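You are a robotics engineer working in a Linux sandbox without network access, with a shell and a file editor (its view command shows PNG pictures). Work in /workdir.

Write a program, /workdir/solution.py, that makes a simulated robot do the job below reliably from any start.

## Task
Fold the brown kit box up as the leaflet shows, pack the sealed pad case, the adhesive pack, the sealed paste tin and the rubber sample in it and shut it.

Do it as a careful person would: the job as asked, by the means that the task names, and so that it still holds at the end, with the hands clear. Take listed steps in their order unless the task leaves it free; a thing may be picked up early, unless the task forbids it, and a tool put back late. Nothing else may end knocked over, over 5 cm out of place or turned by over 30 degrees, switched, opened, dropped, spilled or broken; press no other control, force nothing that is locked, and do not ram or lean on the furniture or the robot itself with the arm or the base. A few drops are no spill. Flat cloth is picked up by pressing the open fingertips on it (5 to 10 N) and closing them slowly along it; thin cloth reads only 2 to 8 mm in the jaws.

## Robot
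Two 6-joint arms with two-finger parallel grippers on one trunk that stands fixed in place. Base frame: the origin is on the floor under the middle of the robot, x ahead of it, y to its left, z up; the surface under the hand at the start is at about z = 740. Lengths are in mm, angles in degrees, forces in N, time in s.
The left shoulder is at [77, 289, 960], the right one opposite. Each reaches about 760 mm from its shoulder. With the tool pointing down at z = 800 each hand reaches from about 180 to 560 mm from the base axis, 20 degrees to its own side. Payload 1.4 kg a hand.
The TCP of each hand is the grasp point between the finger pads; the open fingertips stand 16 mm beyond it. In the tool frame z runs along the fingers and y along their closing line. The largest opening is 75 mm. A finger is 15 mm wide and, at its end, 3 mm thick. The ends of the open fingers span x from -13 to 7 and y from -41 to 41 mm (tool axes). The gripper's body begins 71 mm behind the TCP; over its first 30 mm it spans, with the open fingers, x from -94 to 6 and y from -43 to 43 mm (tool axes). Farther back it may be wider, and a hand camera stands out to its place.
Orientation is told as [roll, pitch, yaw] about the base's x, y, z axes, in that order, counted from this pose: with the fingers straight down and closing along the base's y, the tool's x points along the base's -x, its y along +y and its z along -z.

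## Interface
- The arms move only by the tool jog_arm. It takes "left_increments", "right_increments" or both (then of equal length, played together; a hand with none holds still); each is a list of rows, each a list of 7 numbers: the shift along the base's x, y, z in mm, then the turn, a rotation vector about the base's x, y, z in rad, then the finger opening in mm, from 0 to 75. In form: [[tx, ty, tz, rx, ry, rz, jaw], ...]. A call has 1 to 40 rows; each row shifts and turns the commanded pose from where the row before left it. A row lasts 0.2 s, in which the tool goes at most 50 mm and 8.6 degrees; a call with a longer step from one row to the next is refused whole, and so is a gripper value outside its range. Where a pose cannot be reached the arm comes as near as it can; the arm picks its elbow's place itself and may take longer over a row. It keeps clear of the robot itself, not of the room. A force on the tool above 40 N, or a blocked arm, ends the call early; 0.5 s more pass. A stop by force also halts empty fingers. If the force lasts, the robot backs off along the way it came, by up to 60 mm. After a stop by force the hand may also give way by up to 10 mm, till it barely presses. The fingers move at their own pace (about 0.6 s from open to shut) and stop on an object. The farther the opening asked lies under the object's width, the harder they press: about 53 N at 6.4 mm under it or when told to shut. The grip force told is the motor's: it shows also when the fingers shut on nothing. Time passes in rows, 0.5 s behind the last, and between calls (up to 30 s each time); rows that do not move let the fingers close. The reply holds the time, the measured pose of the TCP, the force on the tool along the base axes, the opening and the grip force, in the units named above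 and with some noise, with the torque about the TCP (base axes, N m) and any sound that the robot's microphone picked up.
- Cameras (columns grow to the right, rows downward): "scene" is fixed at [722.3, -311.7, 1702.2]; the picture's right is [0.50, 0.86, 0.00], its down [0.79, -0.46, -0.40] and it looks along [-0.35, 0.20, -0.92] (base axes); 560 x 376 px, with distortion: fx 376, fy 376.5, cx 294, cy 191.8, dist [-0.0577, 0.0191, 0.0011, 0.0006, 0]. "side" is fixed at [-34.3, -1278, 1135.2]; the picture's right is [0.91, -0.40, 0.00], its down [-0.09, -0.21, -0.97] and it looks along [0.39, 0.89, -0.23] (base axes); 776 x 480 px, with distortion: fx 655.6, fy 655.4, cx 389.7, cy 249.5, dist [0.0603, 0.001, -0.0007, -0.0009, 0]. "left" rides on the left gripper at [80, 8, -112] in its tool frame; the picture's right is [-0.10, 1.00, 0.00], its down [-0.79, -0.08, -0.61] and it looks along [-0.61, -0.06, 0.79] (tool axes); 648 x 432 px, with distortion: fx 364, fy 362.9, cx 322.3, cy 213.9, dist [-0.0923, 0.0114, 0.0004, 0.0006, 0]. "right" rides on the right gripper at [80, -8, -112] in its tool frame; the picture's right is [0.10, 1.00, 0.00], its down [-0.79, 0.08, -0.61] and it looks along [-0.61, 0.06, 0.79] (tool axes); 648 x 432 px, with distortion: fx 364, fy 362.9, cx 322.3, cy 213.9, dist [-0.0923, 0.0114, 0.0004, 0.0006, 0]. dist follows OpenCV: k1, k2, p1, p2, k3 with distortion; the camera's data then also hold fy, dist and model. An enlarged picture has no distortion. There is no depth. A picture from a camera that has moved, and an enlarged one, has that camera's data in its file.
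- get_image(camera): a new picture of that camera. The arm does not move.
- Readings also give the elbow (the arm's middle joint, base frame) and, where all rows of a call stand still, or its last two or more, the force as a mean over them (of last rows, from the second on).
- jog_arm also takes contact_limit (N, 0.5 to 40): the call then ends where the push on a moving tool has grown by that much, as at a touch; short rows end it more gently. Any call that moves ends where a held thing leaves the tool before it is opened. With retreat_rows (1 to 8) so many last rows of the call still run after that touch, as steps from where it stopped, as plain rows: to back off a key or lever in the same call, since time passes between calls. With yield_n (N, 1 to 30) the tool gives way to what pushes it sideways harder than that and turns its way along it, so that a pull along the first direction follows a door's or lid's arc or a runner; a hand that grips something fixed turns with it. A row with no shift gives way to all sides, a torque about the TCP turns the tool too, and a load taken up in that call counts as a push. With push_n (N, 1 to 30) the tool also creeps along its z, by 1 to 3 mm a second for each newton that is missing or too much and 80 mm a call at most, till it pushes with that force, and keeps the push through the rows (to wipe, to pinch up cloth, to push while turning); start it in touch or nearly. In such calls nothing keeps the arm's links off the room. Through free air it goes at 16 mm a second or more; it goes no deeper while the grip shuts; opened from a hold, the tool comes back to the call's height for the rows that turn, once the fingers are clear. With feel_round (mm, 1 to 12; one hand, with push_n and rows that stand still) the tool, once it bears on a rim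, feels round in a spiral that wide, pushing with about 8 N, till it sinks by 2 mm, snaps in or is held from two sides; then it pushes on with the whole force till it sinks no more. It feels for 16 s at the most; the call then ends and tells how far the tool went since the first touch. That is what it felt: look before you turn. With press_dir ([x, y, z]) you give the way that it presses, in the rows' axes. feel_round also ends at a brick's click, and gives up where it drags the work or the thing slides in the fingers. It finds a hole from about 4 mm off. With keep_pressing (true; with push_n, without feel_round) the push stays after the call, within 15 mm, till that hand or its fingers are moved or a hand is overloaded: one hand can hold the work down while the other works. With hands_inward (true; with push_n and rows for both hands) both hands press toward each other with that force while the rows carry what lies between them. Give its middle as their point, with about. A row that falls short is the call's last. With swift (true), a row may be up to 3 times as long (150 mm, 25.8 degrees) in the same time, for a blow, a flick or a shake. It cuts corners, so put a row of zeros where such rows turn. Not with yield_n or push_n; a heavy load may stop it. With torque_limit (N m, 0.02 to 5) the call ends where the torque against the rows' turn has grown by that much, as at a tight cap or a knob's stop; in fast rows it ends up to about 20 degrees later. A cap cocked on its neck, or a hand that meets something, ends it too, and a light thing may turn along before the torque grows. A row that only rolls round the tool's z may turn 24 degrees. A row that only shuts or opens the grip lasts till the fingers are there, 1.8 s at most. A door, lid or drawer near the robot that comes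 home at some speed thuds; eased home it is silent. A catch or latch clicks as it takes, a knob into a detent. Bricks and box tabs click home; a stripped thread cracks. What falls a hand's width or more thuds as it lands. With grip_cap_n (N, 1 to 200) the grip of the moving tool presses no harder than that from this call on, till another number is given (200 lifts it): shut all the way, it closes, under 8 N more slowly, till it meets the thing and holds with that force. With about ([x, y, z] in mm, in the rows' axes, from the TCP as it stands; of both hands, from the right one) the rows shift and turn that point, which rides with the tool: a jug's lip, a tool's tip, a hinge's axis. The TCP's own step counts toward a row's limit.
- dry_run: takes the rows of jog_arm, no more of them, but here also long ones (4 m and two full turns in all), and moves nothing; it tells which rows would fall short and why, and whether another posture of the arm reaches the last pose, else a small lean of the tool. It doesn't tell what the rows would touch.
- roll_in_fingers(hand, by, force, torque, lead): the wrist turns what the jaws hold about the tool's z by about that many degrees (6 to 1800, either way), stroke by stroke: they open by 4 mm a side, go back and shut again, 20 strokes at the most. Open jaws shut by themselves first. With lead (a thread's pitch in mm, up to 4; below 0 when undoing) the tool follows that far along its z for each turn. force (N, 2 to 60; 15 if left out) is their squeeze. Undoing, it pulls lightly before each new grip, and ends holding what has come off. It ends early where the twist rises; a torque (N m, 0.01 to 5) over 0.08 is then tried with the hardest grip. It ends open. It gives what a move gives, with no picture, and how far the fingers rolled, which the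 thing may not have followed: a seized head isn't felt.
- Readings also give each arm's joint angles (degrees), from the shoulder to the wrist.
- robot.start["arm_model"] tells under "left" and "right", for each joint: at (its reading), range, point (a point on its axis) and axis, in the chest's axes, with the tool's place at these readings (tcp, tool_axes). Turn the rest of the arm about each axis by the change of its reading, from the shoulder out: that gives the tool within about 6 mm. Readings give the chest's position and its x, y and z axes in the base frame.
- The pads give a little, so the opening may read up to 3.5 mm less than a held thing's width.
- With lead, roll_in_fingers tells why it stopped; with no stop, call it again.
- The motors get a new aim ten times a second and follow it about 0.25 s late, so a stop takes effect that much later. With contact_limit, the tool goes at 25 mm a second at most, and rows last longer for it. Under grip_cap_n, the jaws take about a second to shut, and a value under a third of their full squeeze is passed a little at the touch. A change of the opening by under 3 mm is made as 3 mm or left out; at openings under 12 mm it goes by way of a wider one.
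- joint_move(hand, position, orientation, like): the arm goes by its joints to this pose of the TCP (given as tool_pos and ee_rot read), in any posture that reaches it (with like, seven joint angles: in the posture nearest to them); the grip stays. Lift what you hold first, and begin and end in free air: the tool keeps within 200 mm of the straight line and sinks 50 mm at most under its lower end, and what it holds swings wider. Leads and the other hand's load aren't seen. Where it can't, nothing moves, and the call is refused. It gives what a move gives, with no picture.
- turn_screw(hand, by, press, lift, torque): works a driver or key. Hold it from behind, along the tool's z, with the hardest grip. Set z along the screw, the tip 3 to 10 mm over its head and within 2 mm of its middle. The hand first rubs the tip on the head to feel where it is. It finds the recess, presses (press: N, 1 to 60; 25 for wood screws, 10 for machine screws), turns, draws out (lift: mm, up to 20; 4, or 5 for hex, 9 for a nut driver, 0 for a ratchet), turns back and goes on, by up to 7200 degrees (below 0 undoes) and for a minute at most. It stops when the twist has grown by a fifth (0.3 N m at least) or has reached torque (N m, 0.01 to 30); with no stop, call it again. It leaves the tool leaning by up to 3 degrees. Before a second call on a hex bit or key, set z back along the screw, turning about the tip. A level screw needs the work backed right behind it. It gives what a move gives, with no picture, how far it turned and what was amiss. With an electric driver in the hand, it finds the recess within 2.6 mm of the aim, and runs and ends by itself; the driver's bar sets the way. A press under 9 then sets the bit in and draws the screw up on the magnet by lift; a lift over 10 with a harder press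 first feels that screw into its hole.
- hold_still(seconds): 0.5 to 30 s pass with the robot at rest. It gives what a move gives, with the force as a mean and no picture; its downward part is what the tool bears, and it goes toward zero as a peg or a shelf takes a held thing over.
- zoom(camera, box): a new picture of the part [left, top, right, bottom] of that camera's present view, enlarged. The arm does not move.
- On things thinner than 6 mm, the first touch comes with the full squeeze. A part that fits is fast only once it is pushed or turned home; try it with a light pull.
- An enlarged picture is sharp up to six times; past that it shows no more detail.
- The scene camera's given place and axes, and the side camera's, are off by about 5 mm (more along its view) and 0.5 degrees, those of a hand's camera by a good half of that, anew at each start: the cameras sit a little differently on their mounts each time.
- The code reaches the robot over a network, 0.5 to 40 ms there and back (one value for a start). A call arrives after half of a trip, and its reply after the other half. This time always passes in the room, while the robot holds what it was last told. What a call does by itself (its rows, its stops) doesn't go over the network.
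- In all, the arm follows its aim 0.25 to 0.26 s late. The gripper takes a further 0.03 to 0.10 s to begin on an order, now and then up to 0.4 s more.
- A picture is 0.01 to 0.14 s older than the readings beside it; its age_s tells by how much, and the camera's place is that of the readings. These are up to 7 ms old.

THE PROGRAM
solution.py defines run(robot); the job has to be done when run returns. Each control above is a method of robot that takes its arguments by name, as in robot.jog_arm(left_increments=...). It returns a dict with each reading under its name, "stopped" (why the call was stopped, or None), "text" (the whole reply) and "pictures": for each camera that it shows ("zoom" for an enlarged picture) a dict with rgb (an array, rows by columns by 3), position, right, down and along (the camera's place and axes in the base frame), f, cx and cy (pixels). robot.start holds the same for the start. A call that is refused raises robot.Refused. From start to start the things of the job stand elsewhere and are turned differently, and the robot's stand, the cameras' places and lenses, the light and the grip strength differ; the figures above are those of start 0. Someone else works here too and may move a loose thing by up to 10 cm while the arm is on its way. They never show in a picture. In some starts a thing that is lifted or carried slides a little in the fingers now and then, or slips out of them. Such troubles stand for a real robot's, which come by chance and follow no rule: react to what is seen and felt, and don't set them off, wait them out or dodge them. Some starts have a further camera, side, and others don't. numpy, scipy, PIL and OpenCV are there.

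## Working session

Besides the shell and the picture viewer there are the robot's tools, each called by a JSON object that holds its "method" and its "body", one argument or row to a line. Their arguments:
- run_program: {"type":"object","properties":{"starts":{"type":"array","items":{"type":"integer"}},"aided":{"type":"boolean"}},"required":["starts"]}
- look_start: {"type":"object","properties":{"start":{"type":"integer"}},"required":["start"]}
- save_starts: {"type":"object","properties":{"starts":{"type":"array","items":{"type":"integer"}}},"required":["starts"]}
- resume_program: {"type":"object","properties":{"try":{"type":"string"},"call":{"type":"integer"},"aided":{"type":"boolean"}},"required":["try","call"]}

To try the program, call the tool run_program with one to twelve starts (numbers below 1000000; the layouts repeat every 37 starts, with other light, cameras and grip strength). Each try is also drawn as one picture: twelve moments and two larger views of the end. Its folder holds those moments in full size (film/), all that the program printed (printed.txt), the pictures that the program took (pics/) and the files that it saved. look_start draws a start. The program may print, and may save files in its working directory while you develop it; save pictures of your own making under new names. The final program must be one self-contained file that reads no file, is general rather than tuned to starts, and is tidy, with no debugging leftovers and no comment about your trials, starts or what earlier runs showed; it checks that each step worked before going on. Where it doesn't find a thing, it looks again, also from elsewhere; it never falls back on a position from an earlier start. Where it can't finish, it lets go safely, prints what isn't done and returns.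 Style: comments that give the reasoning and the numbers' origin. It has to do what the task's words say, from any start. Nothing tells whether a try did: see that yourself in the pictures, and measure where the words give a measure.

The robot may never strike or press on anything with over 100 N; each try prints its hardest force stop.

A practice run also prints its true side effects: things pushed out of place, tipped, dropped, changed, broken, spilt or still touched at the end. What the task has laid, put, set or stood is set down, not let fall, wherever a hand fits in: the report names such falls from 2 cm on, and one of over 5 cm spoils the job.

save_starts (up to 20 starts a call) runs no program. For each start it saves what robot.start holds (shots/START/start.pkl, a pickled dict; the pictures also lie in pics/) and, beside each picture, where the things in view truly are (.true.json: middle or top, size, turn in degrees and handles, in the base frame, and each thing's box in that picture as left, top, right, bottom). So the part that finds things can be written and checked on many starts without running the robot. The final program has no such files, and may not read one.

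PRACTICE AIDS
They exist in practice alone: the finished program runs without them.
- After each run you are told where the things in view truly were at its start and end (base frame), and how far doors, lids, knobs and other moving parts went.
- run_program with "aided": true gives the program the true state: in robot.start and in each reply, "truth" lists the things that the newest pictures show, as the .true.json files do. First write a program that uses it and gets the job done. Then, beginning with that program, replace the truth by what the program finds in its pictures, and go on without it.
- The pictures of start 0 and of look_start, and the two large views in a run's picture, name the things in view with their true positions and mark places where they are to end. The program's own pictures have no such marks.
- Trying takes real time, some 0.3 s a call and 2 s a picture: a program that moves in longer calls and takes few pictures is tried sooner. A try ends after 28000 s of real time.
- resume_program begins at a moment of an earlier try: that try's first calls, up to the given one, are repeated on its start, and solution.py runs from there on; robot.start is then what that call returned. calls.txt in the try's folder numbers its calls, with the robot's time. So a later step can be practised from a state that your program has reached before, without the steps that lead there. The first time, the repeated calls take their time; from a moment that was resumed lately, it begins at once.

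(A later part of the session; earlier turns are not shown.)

```bash
cd /workdir; cat src/3_plan.py src/4_ctl.py
```

```text
# ---------------------------------------------------------------- room for the arms

# A key pose of a hand: tip, tool axes, finger opening, and the force and moment that it exerts.
# `folds` names the creases that this move changes, with their angles at this key.
Key = namedtuple('Key', 'p R jaw wrench folds', defaults=(np.zeros(6), {}))


def wrench_at(force, lever=np.zeros(3)):
    return np.r_[force, cross(lever, force)]


def finger_balls():
    """A finger is a flat wedge: straight on the camera's side, sloping at 45 degrees on the other."""
    balls = []
    for depth in (1.3, 6, 11, 16, 22, 28, 35, 43, 52, 64):
        r = np.interp(depth, [0, 28, 52, 64], [2.5, 7.5, 18, 24]) / 2
        back = np.interp(depth, [0, 28, 52, 64], [-7, -33, -57, -88]) + 1.4 * r
        balls += [(x, r, -depth, r) for x in np.linspace(back, 6 - r, int((6 - r - back) / max(1.6 * r, 7)) + 2)]
    return np.array(balls)


FINGER = finger_balls()
FINGERS = 2 * len(FINGER)
PALM = np.array([(x, y, -91, 14) for x in (-6, -31, -56, -81) for y in (-31, 0, 31)]
                + [(-44, 0, z, 30) for z in (-121, -151, -182, -196)]
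                + [(82, 0, -131, 22), (50, 0, -134, 10), (20, 0, -134, 10)])
RADII = np.r_[FINGER[:, 3], FINGER[:, 3], PALM[:, 3], 34, 34, 34, 36, 36, np.full(8, 36)]


def arm_balls(hand, q, jaw):
    """Centres of the balls that fill the fingers, the hand and the forearm; and the joints' points."""
    p, R, P, A = fk(hand, q)
    finger = FINGER[:, :3] + jaw[:, None, None] / 2 * EY
    own = np.concatenate([finger, finger * [1, -1, 1], np.broadcast_to(PALM[:, :3], (len(q), len(PALM), 3))], 1)
    links = [P[:, 4] - 30 * A[:, 4], P[:, 4] - 58 * A[:, 4], (P[:, 4] + P[:, 3]) / 2 - 45 * A[:, 4],
             P[:, 3] - 12 * A[:, 3], P[:, 3] + 12 * A[:, 3]]
    links += [P[:, 3] + (P[:, 2] - P[:, 3]) * t for t in np.linspace(.12, 1, 8)]
    return np.concatenate([p[:, None] + own @ np.swapaxes(R, 1, 2), np.stack(links, 1)], 1), P


# The robot's own guard is coarser than that: it keeps the two wrists' joints 150 mm apart, and the
# arms 42 mm ahead of the platform under the trunk (both found with dry_run).
GUARD_RADII = np.r_[72, 72, np.full(6, 53), 50]


def guard_balls(balls, P):
    fore = [P[:, 3] + (P[:, 2] - P[:, 3]) * t for t in np.linspace(.2, 1, 6)]
    return np.stack([P[:, 4], P[:, 3], *fore, balls[:, FINGERS + 16]], 1)


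def platform_gap(balls):
    out = np.stack([balls[..., 0] - 192, np.abs(balls[..., 1]) - 424, np.abs(balls[..., 2] - 825) - 45], -1)
    return norm(np.maximum(out, 0)) + np.minimum(out.max(-1), 0) - RADII


def between(keys, step, step_turn, step_force=np.inf):
    """The keys with poses put in between, as one Key of arrays. The first key is left out."""
    p, R, jaw, wrench = (np.array([key[i] for key in keys], float) for i in range(4))
    spin = turn_of(R[1:] @ np.swapaxes(R[:-1], 1, 2))
    counts = np.ceil(np.max([norm(np.diff(p, axis=0)) / step, norm(spin) / step_turn,
                             norm(np.diff(wrench[:, :3], axis=0)) / step_force], 0) + 1e-6).astype(int)
    i = np.repeat(np.arange(len(counts)), counts)
    t = np.concatenate([np.arange(1, n + 1) / n for n in counts])

    def blend(values):
        return (values[i].T * (1 - t) + values[i + 1].T * t).T

    names = {name for key in keys for name in key.folds}
    folds = {name: blend(np.array([key.folds.get(name, np.nan) for key in keys])) for name in names}
    return Key(blend(p), turn(spin[i] * t[:, None]) @ R[i], blend(jaw), blend(wrench), folds)


class Room:
    """What is known of the bench, and how well a move fits in it."""

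    def __init__(self, arms):
        self.arms = arms
        self.box = self.home = None      # home: where the flat blank lay
        self.things = {}
        self.why = {}

    def clutter_gap(self, balls):
        """Only the blank's first place is known to be free: the leaflet leans back from 30 mm beyond its
        far edge, and things up to 130 mm tall stand right behind the flap."""
        u, v, z = np.moveaxis(self.home.local(balls), -1, 0)
        leaflet = np.maximum((172 - u) * cos(12) + z * sin(12), z - 330)
        rack = np.maximum(v + 351, z - 135)
        gap = np.minimum(leaflet, rack)
        for thing in self.things.values():
            gap = np.minimum(gap, thing.distance(balls))
        return gap - RADII

    def margin(self, hand, keys, touch=(), need=-np.inf, other=None):
        """The least room (mm; a joint's degree counts as 2) along the keys. The fingers may touch the
        panels named. The check stops as soon as the room is under `need`."""
        arm, path = self.arms[hand], between([keys[0], *keys], 15, 12)
        q, slack = link_angles(hand, path.p, path.R, arm.cal)
        aim = q + give(hand, q + arm.cal[:6], path.wrench)
        return self.margin_of_joints(hand, q, aim, path, touch, need, other, slack)

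    def margin_of_joints(self, hand, q, aim, path, touch=(), need=-np.inf, other=None, slack=np.inf):
        arm = self.arms[hand]
        both = np.concatenate([q, aim])
        why = self.why = {'reach': np.min(slack) - 4, 'joints': 2 * np.minimum(both - Q_LOW, Q_HIGH - both).min() - 5}
        if min(why.values()) < need:
            return min(why.values())
        aimed, P = arm_balls(hand, aim, path.jaw)
        why['platform'] = platform_gap(aimed).min()
        why['strain'] = 112 - norm(fk(hand, aim)[0] - fk(hand, q)[0]).max()    # more counts as a blocked arm
        balls = arm.placed(arm_balls(hand, q + arm.cal[:6], path.jaw)[0])
        height = balls[..., 2] - RADII - TABLE
        why['table'] = height[:, FINGERS:].min() - 6
        why['clutter'] = self.clutter_gap(balls).min()
        if min(why.values()) < need:
            return min(why.values())
        other_balls, other_guard = other or self.arms[OTHER[hand]].shape()
        why['guard'] = (norm(guard_balls(aimed, P)[:, :, None] - other_guard) - GUARD_RADII[:, None] - GUARD_RADII).min()
        near = norm(other_balls - balls.mean((0, 1))) < norm(balls - balls.mean((0, 1))).max() + 100
        if near.any():
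            why['arm'] = (norm(balls[:, ::2, None] - other_balls[near]) - RADII[::2, None] - RADII[near]).min() - 10
        folds = {name: np.where(np.isnan(a), self.box.angles[name], a) for name, a in path.folds.items()}
        for name, distance in self.box.folded(folds).distances(balls).items():
            gap = distance - RADII
            why[name] = gap[:, FINGERS:].min() - 4 if name in touch else min(gap[:, FINGERS:].min() - 4, 2 * gap.min() - 4)
        return min(why.values())

    def best(self, options, enough=8.):
        """Of (cost, hand, keys, touch, ...) the one with most room, less its cost. Cheap ones come first."""
        chosen, score, room = None, -np.inf, -np.inf
        for cost, make in sorted(options, key=lambda option: option[0]):
            if enough - cost <= score:
                break
            option = make()
            if option is None:
                continue
            margin = self.margin(*option[:3], need=max(score + cost, -4))
            if margin > -4 and min(margin, enough) - 3 * max(-margin, 0) - cost > score:
                chosen, score, room = option, min(margin, enough) - 3 * max(-margin, 0) - cost, margin
        return chosen, room


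# ---------------------------------------------------------------- driving the arms

# A hand camera's place (from the tip) and axes in the tool frame, from the task's figures.
MOUNT = {'left': (np.array([80, 8, -128.]), turn(np.degrees([-.4964, -.5474, 1.6015]))),
         'right': (np.array([80, -8, -128.]), turn(np.degrees([-.5333, -.4837, 1.4155])))}


class Arm:
    """Aims the joints beyond their goal by just what friction and the wanted force take away."""

    def __init__(self, hand, reply):
        self.hand = hand
        self.cal = np.zeros(18)
        self.jaw = 75.
        self.read(reply)
        self.restart()

    def read(self, reply):
        self.R = Rotation.from_euler('xyz', reply[self.hand + '_ee_rot'], degrees=True).as_matrix() @ DOWN
        self.p = np.array(reply[self.hand + '_tool_pos']) + self.R @ TIP
        self.q = ik(self.hand, self.p, self.R)[0]
        self.gap = reply[self.hand + '_finger_gap']
        self.grip = reply[self.hand + '_grip_force']

    def restart(self):
        """After a stop the robot's command is where the hand stands."""
        self.sent = self.p, self.R
        self.aim, self.goal, self.drag, self.wrench = self.q, self.q, np.zeros(6), np.zeros(6)

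    def links(self):
        return self.q + sag(self.hand, self.q) + play(self.aim - self.q)

    def pose(self):
        return true_pose(self.hand, self.links(), self.cal)

    def key(self):
        return Key(*true_pose(self.hand, self.goal + sag(self.hand, self.goal), self.cal), self.jaw, self.wrench)

    def placed(self, points):
        foot = shoulder(self.hand) - 40 * UP
        return foot + (points - foot) @ turn(self.cal[15:]).T + self.cal[12:15]

    def shape(self, key=None):
        """The arm's balls and the guard's, as it stands or at a key."""
        q, aim, jaw = self.goal, self.aim, self.jaw
        if key is not None:
            q, jaw = link_angles(self.hand, key.p, key.R, self.cal)[0], key.jaw
            aim = q + give(self.hand, q + self.cal[:6], key.wrench)
        jaw = np.array([jaw])
        return (self.placed(arm_balls(self.hand, (q + self.cal[:6])[None], jaw)[0][0]),
                guard_balls(*arm_balls(self.hand, aim[None], jaw))[0])

    def rows_to(self, aim, jaw):
        p, R = fk(self.hand, aim)[:2]
        shift = (p - R @ TIP) - (self.sent[0] - self.sent[1] @ TIP)
        spin = turn_of(R @ self.sent[1].T)
        count = int(max(norm(shift) / 49, norm(spin) / 8.5)) + 1
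        self.sent, self.aim, self.jaw = (p, R), aim, float(jaw)
        return [[*(shift / count).tolist(), *np.radians(spin / count).tolist(), self.jaw]] * count

    def rows(self, links, jaws, wrenches):
        rows = []
        for q, extra, jaw in zip(links - sag(self.hand, links), give(self.hand, links + self.cal[:6], wrenches), jaws):
            self.drag = np.clip(self.drag + 8 * (q - self.goal), -DRAG_DOWN - LASH, DRAG_UP + LASH)
            self.goal = q
            rows += self.rows_to(q + self.drag + extra, jaw)
        self.wrench = wrenches[-1]
        return rows

    def force(self):
        """The force that the tip exerts, from the joints' lag; friction makes it unsure by some 3 N."""
        weight = 1 / np.array([.45, 1.8, 1.3, .14, .14, .14]) * STIFF
        per_newton = give(self.hand, np.tile(self.q, (3, 1)), np.eye(6)[:3])
        return np.linalg.lstsq((per_newton * weight).T, (self.aim - self.q) * weight, rcond=None)[0]


class Stopped(Trouble):
    """The robot ended a move early."""


class Rig:
    def __init__(self, robot):
        self.robot = robot
        self.reply = robot.start
        self.arms = {hand: Arm(hand, robot.start) for hand in HANDS}
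        self.room = Room(self.arms)
        self.clicks = 0

    def take(self, reply):
        self.reply = reply
        for arm in self.arms.values():
            arm.read(reply)
        for name, value in reply.items():
            if name != 'text' and isinstance(value, str) and 'click' in value:
                self.clicks += 1

    def send(self, hand, rows, rest=0, **settings):
        arm = self.arms[hand]
        rows = rows + [[0.] * 6 + [arm.jaw]] * rest
        for i in range(0, len(rows), 40):
            self.take(self.robot.jog_arm(**{hand + '_increments': rows[i:i + 40]}, **settings))
            short = [f'{name}: {value}' for name, value in self.reply.items() if 'reach' in name]
            if self.reply['stopped'] or short:
                arm.jaw = rows[i:i + 40][-1][6]
                arm.restart()
                raise Stopped(f"{hand} hand: {self.reply['stopped'] or short[0]}")

    def move(self, hand, keys, step=12., rest=0, **settings):
        """Straight through the keys, `step` mm a row."""
        arm = self.arms[hand]
        path = between([arm.key(), *keys], step, min(6., step / 2), 4)
        links = link_angles(hand, path.p, path.R, arm.cal)[0]
        self.send(hand, arm.rows(links, path.jaw, path.wrench), rest, **settings)

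    def wait(self, seconds):
        self.take(self.robot.hold_still(seconds=seconds))

    def settle(self, hand, tolerance=.8):
        """Nudges the joints that friction has left short of their goal."""
        arm = self.arms[hand]
        for _ in range(4):
            if norm(arm.pose()[0] - arm.key().p) < tolerance:
                return
            lag = arm.aim - arm.q
            error = arm.goal - arm.q - play(lag)
            drag = np.where(error > 0, DRAG_UP, -DRAG_DOWN)
            # A joint that already pulls the right way needs only the rest added; any other has to
            # cross its friction first.
            aim = np.where(lag * np.sign(error) > .6 * np.abs(drag), arm.aim + error, arm.goal + .85 * drag)
            aim = np.where(np.abs(error) > .06, aim, arm.aim)
            arm.drag = aim - arm.goal
            self.send(hand, arm.rows_to(aim, arm.jaw), 1)

    def route(self, hand, key):
        """A way through free air: up as far as needed, across by the joints, and down."""
        arm, best = self.arms[hand], (-np.inf, None)
        ends = [arm.key(), key]
        first, last = arm.goal + sag(hand, arm.goal), link_angles(hand, key.p, key.R, arm.cal)[0]
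        at_ends = np.array([first, last])
        at_ends = self.room.margin_of_joints(hand, at_ends, at_ends, Key(None, None, np.array([arm.jaw, key.jaw])))
        ways = product((0, 50, 120, 220), (0, 50, 120, 220), (0, 70), (0, 70))
        for *lifts, inward, ahead in sorted(ways, key=sum):
            vias = []
            for end, lift in zip(ends, lifts):
                toward = (shoulder(hand) - end.p) * [1, 1, 0]
                p = end.p + lift * UP + (inward * toward / norm(toward) + ahead * EX) * min(lift / 120, 1)
                vias.append(link_angles(hand, p, end.R, arm.cal)[0].clip(Q_LOW + 6, Q_HIGH - 6) if lift else None)
            corners = [q for q in (first, *vias, last) if q is not None]
            links = []
            for a, b in zip(corners, corners[1:]):
                (p0, p1), (R0, R1) = fk(hand, np.array([a, b]))[:2]
                count = int(max(norm(p1 - p0) / 35, norm(turn_of(R1 @ R0.T)) / 7, np.abs(b - a).max() / 7)) + 1
                links += list(np.linspace(a, b, count + 1)[1:])
            links = np.array(links)
            jaws = np.interp(np.linspace(0, 1, len(links) + 1)[1:], [.3, .7], [arm.jaw, key.jaw])
            fine = np.concatenate([(links + np.r_[[first], links[:-1]]) / 2, links])
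            margin = self.room.margin_of_joints(hand, fine, fine, Key(None, None, np.r_[jaws, jaws]), need=best[0])
            # The hand cuts corners at this speed, so 20 mm is wanted, but no more than the ends have.
            if margin > best[0] + .5:
                best = margin, (links, jaws)
            if margin > min(20, at_ends - 1):
                break
        return best[0] - min(at_ends, 0), best[1]

    def travel(self, hand, key, rest=0):
        margin, (links, jaws) = self.route(hand, key)
        if margin < -3:
            raise Trouble(f'no free way for the {hand} hand')
        self.send(hand, self.arms[hand].rows(links, jaws, np.zeros((len(links), 6))), rest, grip_cap_n=200)
```

```bash
cd /workdir; cat src/5_old.py src/6_job.py dev/dbg2.py dev/x5.py b2.sh dev/off.py dev/dry.py
```

```text
def _inside(poly,pts):
    poly=np.asarray(poly,float); x,y=pts[:,0,None],pts[:,1,None]; a=poly; b=np.roll(poly,-1,0)
    with np.errstate(divide='ignore',invalid='ignore'):
        return (((a[:,1]>y)!=(b[:,1]>y))&(x<a[:,0]+(y-a[:,1])*(b[:,0]-a[:,0])/(b[:,1]-a[:,1]))).sum(1)%2==1
def _samples(step=4):
    """points on the cut edges: panel, flat point, outward normal, width of the gap beyond"""
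    out=[]
    for n,(_,_,_,poly) in PANELS.items():
        for pl in [poly]+(SLOTS if n=='floor' else []):
            pl=np.array(pl,float)
            for a,b in zip(pl,np.roll(pl,-1,0)):
                L=np.linalg.norm(b-a)
                if L<4: continue
                k=max(1,int(L/step)); nrm=np.array([b[1]-a[1],a[0]-b[0]])/L
                for t in (np.arange(k)+.5)/k: out.append((n,a+(b-a)*t,nrm,pl.shape[0]==4 and n=='floor' and L<40))
    pts=np.array([o[1] for o in out]); nr=np.array([o[2] for o in out]); slot=np.array([o[3] for o in out])
    cov=lambda d:np.any([_inside(p[3],pts+nr*d) for p in PANELS.values()],0)&~slot
    return np.array([o[0] for o in out]),pts,nr,cov(0.6),cov(5)&~cov(0.6)
S_NAME,S_PT,S_NRM,S_CREASE,S_SLIT=_samples()
def hand_hulls(jaw):
    """convex pieces of a gripper, tool frame"""
    out=[]
    for s in (1,-1):
        g=jaw/2
        f=lambda rows:np.array([(x,s*y,z) for z,x0,x1,y0,y1 in rows for x in (x0,x1) for y in (g+y0,g+y1)],float)
        out+=[f([(16,-7,6,0,2.5),(-12,-33,6,0,7.5)]),f([(-12,-33,6,0,7.5),(-36,-57,6,0,18)]),f([(-36,-57,6,0,18),(-48,-88,6,0,24),(-66,-88,6,-22,24)])]
    out.append(np.array([(x,y,z) for x in (-94,7) for y in (-44,44) for z in (-64,-90)],float))
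    return out
def cam_axes(pic): return np.stack([pic['right'],pic['down'],pic['along']],1)
def project(pic,C):
    """points in the camera's own axes -> pixels"""
    z=np.maximum(C[:,2],1); x,y=C[:,0]/z,C[:,1]/z
    if 'dist' in pic:
        k1,k2,p1,p2,k3=pic['dist']; r=np.minimum(x*x+y*y,1.6); g=1+k1*r+k2*r*r+k3*r**3
        x,y=x*g+2*p1*x*y+p2*(r+2*x*x), y*g+p1*(r+2*y*y)+2*p2*x*y
    return np.stack([pic['f']*x+pic['cx'],pic.get('fy',pic['f'])*y+pic['cy']],-1)
def hull_mask(pic,hulls,grow):
    m=np.zeros(pic['rgb'].shape[:2],np.uint8)
    for C in hulls:
        if C[:,2].min()>5: cv2.fillConvexPoly(m,cv2.convexHull(np.clip(project(pic,C),-3000,3000).astype(np.int32)),1)
    return cv2.dilate(m,np.ones((2*grow+1,)*2,np.uint8))>0
def sample(img,q): return cv2.remap(img,q[...,0].astype(np.float32),q[...,1].astype(np.float32),cv2.INTER_LINEAR,borderMode=cv2.BORDER_REPLICATE)
def cardness(pic):
    f=cv2.GaussianBlur(pic['rgb'].astype(np.float32),(0,0),0.8); return f[...,0]-f[...,2]
def fit_flat(pic,Rc,pc,mask,ranges=(30,18,10,6,4,3)):
    """camera pose (in the box frame) from the outline of the flat blank"""
    f=cardness(pic); Hh,Ww=f.shape; k=~S_CREASE
    X=np.c_[S_PT[k],np.full(k.sum(),3.)]; Xn=X+np.c_[S_NRM[k],np.zeros(k.sum())]; slit=S_SLIT[k]
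    R0_,p0=Rc.copy(),pc.copy()
    for rng in ranges:
        C=(X-pc)@Rc; q=project(pic,C); t=project(pic,(X+np.c_[-S_NRM[k][:,1],S_NRM[k][:,0],0*X[:,0]]-pc)@Rc)-q
        n=np.c_[t[:,1],-t[:,0]]; n/=np.linalg.norm(n,axis=1)[:,None]+1e-9; n*=np.sign(((project(pic,(Xn-pc)@Rc)-q)*n).sum(1))[:,None]
        ok=(C[:,2]>30)&(q[:,0]>3)&(q[:,0]<Ww-4)&(q[:,1]>3)&(q[:,1]<Hh-4)&(np.hypot(C[:,0],C[:,1])<1.25*C[:,2])
        ok[ok]=~mask[q[ok,1].astype(int),q[ok,0].astype(int)]
        if rng>8: ok&=~slit
        if ok.sum()<20: return None
        s=np.arange(-rng-1,rng+1.1,.5); Q=q[ok,None]+n[ok,None]*s[:,None]; prof=sample(f,Q)
        g=(prof[:,:-4]-prof[:,4:]); sc=s[2:-2]; g[sample(mask.astype(np.float32),Q)[:,2:-2]>0]=0
        i=np.argmax(g*(1-0.3*(sc/rng)**2),1); r=np.arange(len(i)); i=np.clip(i,1,len(sc)-2)
        a,b,c=g[r,i-1],g[r,i],g[r,i+1]; d=sc[i]+0.5*np.clip((a-c)/(2*(a-2*b+c)-1e-6),-1,1)
        good=b>0.25*np.percentile(b,70); tgt=(q[ok]+n[ok]*d[:,None])[good]; Xo=X[ok][good]; no=n[ok][good]; sig=max(.4,rng/5)
        for _ in range(4):
            res=lambda R,p:((project(pic,(Xo-p)@R)-tgt)*no).sum(1)
            r0=res(Rc,pc); J=np.stack([res(Rc,pc+e*.1)-r0 for e in np.eye(3)]+[res(turn(e*.01)@Rc,pc)-r0 for e in np.eye(3)],1)/([.1]*3+[.01]*3)
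            w=1/(1+(r0/sig)**2)**2/sig**2/4; Pm=np.diag([1/10**2]*3+[1/3**2]*3); x=np.r_[pc-p0,turn_of(Rc@R0_.T)]
            A=J.T@(J*w[:,None])+Pm; dx=-np.linalg.solve(A,J.T@(w*r0)+Pm@x)
            pc=pc+dx[:3]; Rc=turn(dx[3:])@Rc
    return dict(R=Rc,p=pc,info=A,n=int(ok.sum()),inl=float((np.abs(r0)<1).sum()/ok.sum()),rms=float(np.median(np.abs(r0))),q=q[ok])

def view_pose(v,cal):
    p,R=true_pose(v['h'],v['q'],cal); mp,mR=MOUNT[v['h']]
    return p+R@(mp+cal[6:9]),R@turn(cal[9:12])@mR
def adjust(views,cals,pose0):
    def res(z):
        cal={'left':z[:18],'right':z[18:36]}; B=Box(z[36:]); r=[z[:18]/CAL_SPREAD,z[18:36]/CAL_SPREAD,(z[36:]-pose0)/[10,10,1.5]]
        for v in views:
            p,R=view_pose(v,cal[v['h']]); r.append(v['L']@np.r_[B.local(p)-v['fit']['p'],turn_of(B.axes.T@R@v['fit']['R'].T)])
        return np.concatenate(r)
    r=least_squares(res,np.r_[cals['left'],cals['right'],pose0],x_scale=np.r_[CAL_SPREAD,CAL_SPREAD,10,10,1.5],loss='soft_l1',f_scale=2.5,max_nfev=12)
    return {'left':r.x[:18],'right':r.x[18:36]},r.x[36:],r.fun[39:].reshape(-1,6)
def snap(b,h):
    a=b.arms[h]; r=b.robot.get_image(camera=h); pic=r['pictures'][h]; A=Rotation.from_matrix(cam_axes(pic)).as_matrix(); mp,mR=MOUNT[h]
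    a.R=A@mR.T; a.p=pic['position']-a.R@mp; a.q=ik(h,a.p,a.R)[0]
    v=dict(h=h,pic=pic,q=a.links(),gap=a.gap)
    v['mask']=hull_mask(pic,[(X-TIP-mp-a.cal[6:9])@mR for X in hand_hulls(a.gap)],9)
    return v
def fit_view(v,cal,pose,rng):
    B=Box(pose); p,R=view_pose(v,cal); best=None
    for tr in range(60):
        k=min(tr,8)/8
        F=fit_flat(v['pic'],B.axes.T@turn(rng.normal(0,2.6*k,3))@R,B.local(p)+rng.normal(0,7*k,3),v['mask'])
        if F and (best is None or F['inl']>best['inl']): best=F
        if best and best['inl']>.8: break
    if best is None or best['inl']<.6 or best['n']<80: return False
    v['fit']=fit_flat(v['pic'],best['R'],best['p'],v['mask'],(4,3,3))
    v['L']=np.linalg.cholesky(np.linalg.inv(np.linalg.inv(v['fit']['info'])+np.diag([.4**2]*3+[.08**2]*3))).T
    return True
def park_key(h): return Key(np.array([270,SIDE[h]*350.,930]),tool(0),75)
def calibrate(b,pose):
    rng=np.random.default_rng(0); views=[]; cals={h:np.zeros(18) for h in HANDS}
    b.room.box=b.room.home=Box(pose)
    for h in ('right','left'):
        sg=SIDE[h]; b.travel(OTHER[h],park_key(OTHER[h]))
        for roll,tilt,side,dv,z in ((0,0,0,0,150),(70,20,60,20,130),(30,30,0,-20,120),(-30,25,-70,0,130),(-75,15,-40,20,110),(0,20,80,30,100)):
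            B=Box(pose)
            for k in np.arange(0,1,.05):
                p=B.point(-50,dv+sg*20,z); S=np.array([60,sg*300,p[2]]); p=p+(S-p)*k*.5
                az=atan(*(p-S)[1::-1]); R=(tool(0,k*40,az)@DOWN)@tool(az+roll,tilt,az+side)
                if b.room.margin(h,[Key(p,R,75)])>10: break
            b.travel(h,Key(p,R,75),2)
            v=snap(b,h)
            if fit_view(v,cals[h],pose,rng):
                views.append(v); cals,pose,res=adjust(views,cals,pose)
                for g in HANDS: b.arms[g].cal=cals[g]
            else: print('view failed',h,roll)
    print('cal res %.1f'%np.sqrt((res**2).mean(1)).max(),pose)
    b.room.box=b.room.home=Box(pose)


# ---------------------------------------------------------------- folding with one hand

DEPTH = {'near': 52.8, 'far': 52.8, 'near wing': 44.8, 'far wing': 44.8, 'flap': 45., 'inner': 50.4}
SPAN = {'near': (-70, 70), 'far': (-70, 70), 'flap': (-55, 55), 'inner': (-15, 15),
        'near wing': (-30, 30), 'far wing': (-30, 30)}


def pinch_keys(box, name, along, flip, lean, roll_max, goal, inset_max=45.):
    """One fingertip pins the card inside the crease, the other takes the panel by its edge, and the
    hand rolls about the first. The edge sticks to the finger until it stands 50 degrees off the closing
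    line; from there on, closing the fingers folds it further."""
    origin, axis, out, up = box.crease(name)
    depth, start = DEPTH[name], max(box.angles[name], 0)
    inset = min(inset_max, 70.5 - depth * cos(start))
    anchor = origin + along * axis - inset * out + CARD / 2 * up
    corner = -7 if lean > 2 else 6 if lean < -2 else 0
    flat = start < 4

    def key(roll, gap, press, height=0., jaw=None, angle=start, share=0., slide=0.):
        closing = cos(roll) * out + sin(roll) * up
        y, z = flip * closing, sin(roll) * out - cos(roll) * up
        R = turn(lean * y) @ np.stack([cross(y, z), y, z], 1)
        lever = corner * R[:, 0] - gap / 2 * closing
        return Key(anchor - lever + height * up + slide * out, R, gap if jaw is None else jaw,
                   wrench_at(-press * up, lever + share * gap * closing), {name: angle})

    gap = inset + depth * cos(start) + CARD / 2 * sin(start)
    roll0, share, press, slide = (-2.4, .15, 20., (75 - gap) / 2) if flat else (-1. * (start < 8), 0., 17., 0.)
    hover = [key(roll0, 75, 0, depth * sin(start) + 25), key(roll0, 75, 0, 4)]
    grip = [key(roll0, 75, 1, -2, share=.5), key(roll0, 75, press, share=share),
            key(roll0, gap, press, jaw=0, share=share, slide=slide)]
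    fold, angle = [], start
    rolls = np.linspace(roll0, roll_max, int(roll_max / 6) + 2)
    off = [np.degrees(np.arcsin(min((depth * sin(start - roll0) + inset * (sin(roll) - sin(roll0))) / depth, 1)))
           for roll in rolls]
    sliding = [i for i, a in enumerate(off) if a > 50]
    if sliding:
        off[sliding[0]:] = np.linspace(off[sliding[0]], 90, len(off) - sliding[0])
    steps = list(zip(rolls, rolls + off))[1:]
    if sliding:
        steps += [(roll_max, roll_max + 90), (roll_max, roll_max + 108)]
    for roll, angle in steps:
        angle = min(angle, goal)
        if angle - roll <= 90:
            gap = inset * cos(roll) + depth * cos(angle - roll) + CARD / 2 * sin(angle - roll)
        else:    # now the fingertip bears on the panel's face
            gap = (inset * sin(angle) + CARD / 2) / sin(angle - roll)
        fold.append(key(roll, gap, press - roll / 15, jaw=0 if angle - roll < 50 else gap - 2, angle=angle, slide=slide))
        if angle >= goal:
            break
    rest = max(start, .56 * (angle - 11))
    wide = min(75, inset * cos(roll) + depth * cos(min(rest - roll, 90)) + 10)
    leave = [key(roll, wide, 10, angle=rest, slide=slide), key(0, 75, 4, angle=rest, slide=slide),
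             key(0, 75, 0, 3, angle=rest, slide=slide), key(0, 75, 0, depth * sin(rest) + 20, angle=rest, slide=slide)]
    return hover, grip, fold, leave, angle


def plan_pinch(room, name, goal, rolls, hands=HANDS, inset_max=45.):
    touch = (name, PANELS[name].parent, 'floor', 'front', name + ' front ear', name + ' back ear')

    def option(hand, along, flip, lean, roll):
        def make():
            *parts, angle = pinch_keys(room.box, name, along, flip, lean, roll, goal, inset_max)
            return hand, sum(parts, []), touch, parts, angle, (along, flip, lean, roll)
        return (rolls[0] - roll) / 2 + abs(lean) / 12 + abs(along) / 50, make

    low, high = SPAN[name]
    return room.best([option(*o) for o in product(hands, (0, low, high), (1, -1), (0, 15, -15, 28, -28, 38), rolls)])

import pickle,base64,time
np.set_printoptions(precision=1,suppress=True,linewidth=200)
TN={'right side':'near','left side':'far','right front ear':'near front ear','right back ear':'near back ear','left front ear':'far front ear','left back ear':'far back ear',
 'front wall':'front','wall top':'top','inner wall':'inner','back wall':'back','lid':'lid','lid flap':'flap','right lid wing':'near wing','left lid wing':'far wing'}
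class Counted:
    def __init__(s,r,n0): s._r=r; s.n=n0; s.start=r.start; s.Refused=r.Refused; s.T={}; s.note(r.start)
    def note(s,rep):
        s.now={t['name']:t for t in rep.get('truth',[])}; s.T.update(s.now); s.t=rep.get('time_s',getattr(s,'t',0))
        for k,v in rep.items():
            if 'sound' in k or 'hear' in k or 'micro' in k: print('   SOUND',k,v,s.t)
    def __getattr__(s,k):
        f=getattr(s._r,k)
        def g(**kw):
            s.n+=1; rep=f(**kw); s.note(rep); return rep
        return g
def hinges(b): return {TN[n[14:]]:t['now'] for n,t in b.robot.T.items() if 'now' in t and n[14:] in TN}
def short(n): return ''.join(w[0] for w in n.split()) if ' ' in n else n
def ang(b,*names):
    d=hinges(b); return ' '.join('%s=%.0f'%(short(n),d[n]) for n in (names or [n for n in HINGES if abs(d.get(n,0))>1.5]) if n in d)
def truth_pose(T):
    A=[(0,0)]; B=[T['brown kit box']['centre'][:2]]
    for n,t in T.items():
        if n[14:] in TN and PANELS[TN[n[14:]]].parent=='floor': A.append(PANELS[TN[n[14:]]].pivot[:2]); B.append(t['pivot'][:2])
    A=np.array(A,float)@[1,1j]; B=np.array(B,float)@[1,1j]
    r=((B-B.mean())*np.conj(A-A.mean())).sum() if len(A)>2 else np.exp(1j*np.radians(T['brown kit box']['yaw']+180))
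    r/=abs(r); c=B.mean()-r*A.mean(); return np.array([c.real,c.imag,np.degrees(np.angle(r))])
def tlook(b,cam='scene',say=None):
    b.robot.get_image(camera=cam)
    if 'brown kit box' not in b.robot.now:
        for c in ('right','left','scene'):
            b.robot.get_image(camera=c)
            if 'brown kit box' in b.robot.now: break
    p=truth_pose(b.robot.now); p0=b.w['t0']; h=b.room.home.pose
    d=turn((h[2]-p0[2])*UP)[:2,:2]@(p-p0)[:2]
    b.room.box=Box([*(h[:2]+d),h[2]+p[2]-p0[2]],hinges(b))
    if say is not None: print(say,'t%.0f'%b.robot.t,p-p0,'tilt',b.robot.now['brown kit box']['tilt'],ang(b))
def ck(b,name):
    pickle.dump(dict(n=b.robot.n,a={h:b.arms[h].__dict__ for h in HANDS},w=b.w,T=b.robot.T,box=(b.room.box.pose,b.room.box.angles),home=b.room.home.pose),open('ck_%s.pkl'%name,'wb')); print('CK',name,b.robot.n)
def rig(robot):
    st=pickle.loads(base64.b64decode(CK)) if CK else None
    r=Counted(robot,st['n'] if st else 0)
    if st is None:
        b=Rig(r); b.w={'t0':truth_pose(r.T)}; calibrate(b,b.w['t0']); ck(b,'cal'); return b
    b=Rig.__new__(Rig); b.robot=r; b.reply=robot.start; b.w=st['w']; b.arms={}; b.clicks=0; r.T={**st['T'],**r.T}
    for h in HANDS: b.arms[h]=Arm.__new__(Arm); b.arms[h].__dict__.update(st['a'][h])
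    b.room=Room(b.arms); b.room.box=Box(*st['box']); b.room.home=Box(st['home'])
    return b
CAMS={}
def zoom_at(b,cam,P,half):
    if cam not in CAMS: CAMS[cam]=b.robot.get_image(camera=cam)['pictures'][cam]
    pic=CAMS[cam]; C=(P-pic['position'])@cam_axes(pic); u,v=project(pic,C[None])[0]; w=half*pic['f']/C[2]; a=pic['rgb'].shape[0]/pic['rgb'].shape[1]
    return b.robot.zoom(camera=cam,box=[float(u-w),float(v-w*a),float(u+w),float(v+w*a)])['pictures']['zoom']
def roll_of(b,h,name):
    e=b.arms[h].pose()[1][:,1]; o,ax,out,up=b.room.box.crease(name); e=e*np.sign(e@out); return atan(e@up,e@out)
def total(b,name): d=hinges(b); return d.get(name,0)+(d.get('top',0) if name=='inner' else 0)
def pinch(b,name,goal,rolls,cap,**kw):
    o,m=plan_pinch(b.room,name,goal,rolls,['right'],**kw)
    if o is None: print('no plan',name); return False
    h,_,_,(hover,grip,fold,leave),angle,par=o; A=b.arms[h]
    b.travel(h,hover[0]); b.move(h,hover[1:],rest=1); b.settle(h); b.robot.get_image(camera=h)
    b.move(h,grip[:2],4); s='%s %s r%.1f F%.0f'%(short(name),par,roll_of(b,h,name),-A.force()[2]); b.move(h,grip[2:],4,rest=4,grip_cap_n=cap); s+=' | r%.1f F%.0f gap%.0f/%.0f g%.0f'%(roll_of(b,h,name),-A.force()[2],A.gap,70.5,A.grip)
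    b.move(h,fold,12,grip_cap_n=cap); s+=' | r%.0f F%.0f gap%.0f g%.0f a%.0f/%.0f'%(roll_of(b,h,name),-A.force()[2],A.gap,A.grip,total(b,name),angle)
    b.move(h,leave,12,grip_cap_n=200); p0=b.room.box.pose; tlook(b,h); print(s,'set %.0f'%total(b,name),b.room.box.pose-p0); return True
def run(robot):
    b=rig(robot); b.travel('left',park_key('left')); tlook(b); t=time.time()
    for name in ('near','far','inner','near wing','far wing'):
        for i in range(2):
            try:
                if total(b,name)>4 or not pinch(b,name,137,(30,24),14): break
            except Stopped as e:
                print(name,e); k=b.arms['right'].key(); b.move('right',[k._replace(p=k.p+50*UP,jaw=75)]); tlook(b)
    print('real',time.time()-t)
# b2.sh exp [run ckname]
cd /workdir; cat src/[0-9]*.py dev/dbg2.py dev/$1.py > solution.py
if [ -n "$2" ]; then echo "CK='$(base64 -w0 $(ls -d runs/$2*|head -1)/ck_$3.pkl)'" >> solution.py; else echo "CK=None" >> solution.py; fi
python3 -c "import ast;ast.parse(open('solution.py').read())"
import sys,pickle,glob,json,time
for f in sorted(glob.glob('/workdir/src/[0-9]*.py')): exec(compile(open(f).read(),f,'exec'))
np.set_printoptions(precision=1,suppress=True,linewidth=200)
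exec(open('/workdir/dev/tl.py').read())
class FR:
    def __init__(s,st): s.start=st
def setpose(a,key):
    q=link_angles(a.hand,key.p,key.R,a.cal)[0]; a.q=a.goal=q; a.aim=q+give(a.hand,q,key.wrench); a.jaw=key.jaw; a.p,a.R=fk(a.hand,q)[:2]; a.sent=(a.p,a.R)
def fake(i):
    s,th=load(i); c,y=boxpose(th); b=Rig(FR(s)); b.room.box=b.room.home=Box([*c,wrap(np.degrees(y))])
    for h in HANDS: setpose(b.arms[h],park_key(h))
    return b
# runs solution.py against a purely kinematic stand-in, to catch errors before a real try
import runpy,numpy as np,sys
G=runpy.run_path('/workdir/solution.py')['run'].__globals__
class Fake:
    Refused=Exception
    def __init__(s): s.start={}; s.b=None; s.t=0
    def rep(s):
        d={'stopped':None,'time_s':s.t}
        for h,a in s.b.arms.items():
            p,R=G['fk'](h,a.goal)[:2]; d[h+'_tool_pos']=p-R@G['TIP']; d[h+'_ee_rot']=G['Rotation'].from_matrix(R@G['DOWN'].T).as_euler('xyz',degrees=True); d[h+'_finger_gap']=a.jaw; d[h+'_grip_force']=0
            d[h+'_contact_force']=[0,0,0]
        return d
    def jog_arm(s,**k): s.t+=.5+.2*max(len(v) for n,v in k.items() if 'incr' in n); return s.rep()
    def hold_still(s,seconds): s.t+=seconds; return s.rep()
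    def get_image(s,**k): return {}
f=Fake(); rig0=G['rig']; mv=G['Rig'].move; A={}
def rig(r): b=rig0(r); f.b=b; A.update(b.room.box.angles); return b
def move(s,h,keys,*a,**k): mv(s,h,keys,*a,**k); [A.update(x.folds) for x in keys]
def tlook(b,cam=None,say=None):
    b.room.box=b.room.box.folded(A)
    if say is not None: print(say,'t%.0f'%f.t,{G['short'](k):round(float(v)) for k,v in A.items() if abs(v)>2})
rt=G['Rig'].travel
def travel(s,h,key,*a,**k):
    try: rt(s,h,key,*a,**k)
    except Exception: print({k:round(v) for k,v in s.room.why.items() if v<10}); raise
G.update(rig=rig,tlook=tlook,hinges=lambda b:dict(A),ck=lambda b,n:None,zoom_at=lambda *a:None); G['Rig'].move=move; G['Rig'].travel=travel
G['run'](f)
```

```bash
cd /workdir; ls runs | tail -20; ls start0/pics; cat dev/e10.py dev/vis.py
```

```text
020_start12
021_start12
022_start12
023_start12
024_start12
025_start12
026_start12
027_start12
028_start12
029_start16
030_start16
031_start16
032_start16
033_start16
034_start16
035_start16
036_start16
037_start16
037_start3
037_start34
000_left.json
000_left.png
000_right.json
000_right.png
000_scene.json
000_scene.png
000_side.json
000_side.png
def run(robot):
    b=rig(robot); r=b.r; A=b.a['right']
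    ps=true_pose(b); c,Rb=frame(ps); ya=ps[2]; P=lambda *x:c+Rb@x; V=lambda *x:Rb@x
    def wp(th,s0):
        t=np.radians(th); d=np.array([-np.cos(t),np.sin(t)]); n=np.array([np.sin(t),np.cos(t)])
        tau=max(0,min(th-s0,70))*3.2
        if th<=90: q=[-91.5,1.5]+53*d-1.5*n-[4.5,14]; f=tau/53*(n-d*max(0,1-th/70))
        else: q=[-91.5,1.5]+40*d-2*n-[2.5,0]; f=tau/40*n
        return dict(p=P(q[0],-30,q[1]),F=V(f[0],0,f[1])),dict(F=V(-f[0],0,-8))
    def fold(th,hold=0):
        s0=hinges(b)['rs']; w=wp(s0-3,s0)[0]
        b.go(right=[dict(p=P(-160,-30,70)),dict(p=w['p']-V(15,0,0)),w],speed=15)
        W=[wp(t,s0) for t in np.r_[np.arange(s0,th,10),th]]
        if not b.go(right=[w[0] for w in W],left=[w[1] for w in W],speed=10,still=1): raise SystemExit
        s=ang(b,'rs'); f=Rb.T@A.push()
        if hold: b.last=r.hold_still(seconds=hold)
        s2=ang(b,'rs'); zoom_at(r,'side',P(-90,0,25),110)
        W=W[::-2]; b.go(right=[w[0] for w in W]+[dict(p=W[-1][0]['p']-V(20,0,0),F=[0,0,0])],left=[w[1] for w in W],speed=15,still=1)
        print(th,hold,s,s2,f,'set',ang(b,'rs'),tb(b)[0]-b.w['t0'][0],tb(b)[1:])
    fold(115); fold(135); ck(b,'b'); fold(155); fold(178); fold(178); fold(178,10); ck(b,'c'); b.last=r.hold_still(seconds=30); print(ang(b,'rs'))
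# The blank, flat: u across (away from the robot), v along (toward the front wall).
def _sym(half): return half+[(-u,v) for u,v in half[::-1]]
def _panels():
    P={'floor':(None,None,None,_sym([(91.5,-86.5),(91.5,86.5)]))}
    P['fw']=('floor',(0,86.5),(1,0),_sym([(92.7,86.5),(92.7,139.5)]))
    P['wt']=('fw',(0,139.5),(1,0),_sym([(88.9,139.5),(88.5,146.3)]))
    P['iw']=('wt',(0,146.3),(1,0),_sym([(88.5,146.3),(85.7,196.7),(67.5,196.7),(65.7,199.5),(35,199.5),(33.2,196.7)]))
    P['bw']=('floor',(0,-86.5),(-1,0),_sym([(91.7,-139.8),(91.7,-86.5)]))
    P['l']=('bw',(0,-139.8),(-1,0),_sym([(88,-302.8),(88,-139.8)]))
    P['lf']=('l',(0,-302.8),(-1,0),_sym([(70.6,-347.8),(82.2,-302.8)]))
    for n,s in (('l',1),('r',-1)):
        m=lambda poly,t=1:[(s*u,t*v) for u,v in poly][::s*t]
        P[n+'s']=('floor',(s*91.5,0),(0,-s),m([(91.5,-83.5),(144.3,-83.5),(144.3,83.5),(91.5,83.5)]))
        ear=[(94.8,83.3),(142.5,83.3),(142.5,122.7),(132.4,142.7),(94.8,142.7)]
        P[n+'fe']=(n+'s',(0,83.3),(1,0),m(ear)); P[n+'be']=(n+'s',(0,-83.3),(-1,0),m(ear,-1))
        P[n+'lw']=('l',(s*87,0),(0,-s),m([(88,-296.3),(131.8,-279),(131.8,-195.5),(123.5,-178),(114.3,-163.5),(105,-154),(96,-147.5),(88,-146.5)]))
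    return P
PANELS=_panels()
SLOTS=[[(s*32,77.4),(s*32,82),(s*68.7,82),(s*68.7,77.4)][::s] for s in (1,-1)]
def panel_frames(ang):
    """panel -> (R,t): flat point (u,v,z over the bench) to box frame"""
    T={}
    for n,(par,pt,ax,_) in PANELS.items():
        if par is None: T[n]=(np.eye(3),np.zeros(3)); continue
        R=rv(np.radians(ang.get(n,0))*np.array([*ax,0.])); c=np.array([*pt,1.5]); Rp,tp=T[par]
        T[n]=(Rp@R,Rp@(c-R@c)+tp)
    return T
def _inside(poly,pts):
    poly=np.asarray(poly,float); x,y=pts[:,0,None],pts[:,1,None]; a=poly; b=np.roll(poly,-1,0)
    with np.errstate(divide='ignore',invalid='ignore'):
        return (((a[:,1]>y)!=(b[:,1]>y))&(x<a[:,0]+(y-a[:,1])*(b[:,0]-a[:,0])/(b[:,1]-a[:,1]))).sum(1)%2==1
def _samples(step=4):
    """points on the cut edges: panel, flat point, outward normal, width of the gap beyond"""
    out=[]
    for n,(_,_,_,poly) in PANELS.items():
        for pl in [poly]+(SLOTS if n=='floor' else []):
            pl=np.array(pl,float)
            for a,b in zip(pl,np.roll(pl,-1,0)):
                L=np.linalg.norm(b-a)
                if L<4: continue
                k=max(1,int(L/step)); nrm=np.array([b[1]-a[1],a[0]-b[0]])/L
                for t in (np.arange(k)+.5)/k: out.append((n,a+(b-a)*t,nrm,pl.shape[0]==4 and n=='floor' and L<40))
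    pts=np.array([o[1] for o in out]); nr=np.array([o[2] for o in out]); slot=np.array([o[3] for o in out])
    cov=lambda d:np.any([_inside(p[3],pts+nr*d) for p in PANELS.values()],0)&~slot
    return np.array([o[0] for o in out]),pts,nr,cov(0.6),cov(5)&~cov(0.6)
S_NAME,S_PT,S_NRM,S_CREASE,S_SLIT=_samples()
def hand_hulls(jaw):
    """convex pieces of a gripper, tool frame"""
    out=[]
    for s in (1,-1):
        g=jaw/2
        f=lambda rows:np.array([(x,s*y,z) for z,x0,x1,y0,y1 in rows for x in (x0,x1) for y in (g+y0,g+y1)],float)
        out+=[f([(16,-7,6,0,2.5),(-12,-33,6,0,7.5)]),f([(-12,-33,6,0,7.5),(-36,-57,6,0,18)]),f([(-36,-57,6,0,18),(-48,-88,6,0,24),(-66,-88,6,-22,24)])]
    out.append(np.array([(x,y,z) for x in (-94,7) for y in (-44,44) for z in (-64,-90)],float))
    return out
CAM_P={'left':np.array([80,8,-112.]),'right':np.array([80,-8,-112.])}
def cam_axes(pic): return np.stack([pic['right'],pic['down'],pic['along']],1)
def project(pic,C):
    """points in the camera's own axes -> pixels"""
    z=np.maximum(C[:,2],1); x,y=C[:,0]/z,C[:,1]/z
    if 'dist' in pic:
        k1,k2,p1,p2,k3=pic['dist']; r=np.minimum(x*x+y*y,1.6); g=1+k1*r+k2*r*r+k3*r**3
        x,y=x*g+2*p1*x*y+p2*(r+2*x*x), y*g+p1*(r+2*y*y)+2*p2*x*y
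    return np.stack([pic['f']*x+pic['cx'],pic.get('fy',pic['f'])*y+pic['cy']],-1)
def hull_mask(pic,hulls,grow):
    m=np.zeros(pic['rgb'].shape[:2],np.uint8)
    for C in hulls:
        if C[:,2].min()>5: cv2.fillConvexPoly(m,cv2.convexHull(np.clip(project(pic,C),-3000,3000).astype(np.int32)),1)
    return cv2.dilate(m,np.ones((2*grow+1,)*2,np.uint8))>0
def sample(img,q): return cv2.remap(img,q[...,0].astype(np.float32),q[...,1].astype(np.float32),cv2.INTER_LINEAR,borderMode=cv2.BORDER_REPLICATE)
def cardness(pic):
    f=cv2.GaussianBlur(pic['rgb'].astype(np.float32),(0,0),0.8); return f[...,0]-f[...,2]
def fit_flat(pic,Rc,pc,mask,ranges=(30,18,10,6,4,3)):
    """camera pose (in the box frame) from the outline of the flat blank"""
    f=cardness(pic); Hh,Ww=f.shape; k=~S_CREASE
    X=np.c_[S_PT[k],np.full(k.sum(),3.)]; Xn=X+np.c_[S_NRM[k],np.zeros(k.sum())]; slit=S_SLIT[k]
    R0_,p0=Rc.copy(),pc.copy()
    for rng in ranges:
        C=(X-pc)@Rc; q=project(pic,C); t=project(pic,(X+np.c_[-S_NRM[k][:,1],S_NRM[k][:,0],0*X[:,0]]-pc)@Rc)-q
        n=np.c_[t[:,1],-t[:,0]]; n/=np.linalg.norm(n,axis=1)[:,None]+1e-9; n*=np.sign(((project(pic,(Xn-pc)@Rc)-q)*n).sum(1))[:,None]
        ok=(C[:,2]>30)&(q[:,0]>3)&(q[:,0]<Ww-4)&(q[:,1]>3)&(q[:,1]<Hh-4)&(np.hypot(C[:,0],C[:,1])<1.25*C[:,2])
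        ok[ok]=~mask[q[ok,1].astype(int),q[ok,0].astype(int)]
        if rng>8: ok&=~slit
        if ok.sum()<20: return None
        s=np.arange(-rng-1,rng+1.1,.5); Q=q[ok,None]+n[ok,None]*s[:,None]; prof=sample(f,Q)
        g=(prof[:,:-4]-prof[:,4:]); sc=s[2:-2]; g[sample(mask.astype(np.float32),Q)[:,2:-2]>0]=0
        i=np.argmax(g*(1-0.3*(sc/rng)**2),1); r=np.arange(len(i)); i=np.clip(i,1,len(sc)-2)
        a,b,c=g[r,i-1],g[r,i],g[r,i+1]; d=sc[i]+0.5*np.clip((a-c)/(2*(a-2*b+c)-1e-6),-1,1)
        good=b>0.25*np.percentile(b,70); tgt=(q[ok]+n[ok]*d[:,None])[good]; Xo=X[ok][good]; no=n[ok][good]; sig=max(.4,rng/5)
        for _ in range(4):
            res=lambda R,p:((project(pic,(Xo-p)@R)-tgt)*no).sum(1)
            r0=res(Rc,pc); J=np.stack([res(Rc,pc+e*.1)-r0 for e in np.eye(3)]+[res(rv(e*np.radians(.01))@Rc,pc)-r0 for e in np.eye(3)],1)/([.1]*3+[.01]*3)
            w=1/(1+(r0/sig)**2)**2/sig**2/4; Pm=np.diag([1/10**2]*3+[1/3**2]*3); x=np.r_[pc-p0,np.degrees(logR(Rc@R0_.T))]
            A=J.T@(J*w[:,None])+Pm; dx=-np.linalg.solve(A,J.T@(w*r0)+Pm@x)
            pc=pc+dx[:3]; Rc=rv(np.radians(dx[3:]))@Rc
    return dict(R=Rc,p=pc,info=A,n=int(ok.sum()),inl=float((np.abs(r0)<1).sum()/ok.sum()),rms=float(np.median(np.abs(r0))),q=q[ok])
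```

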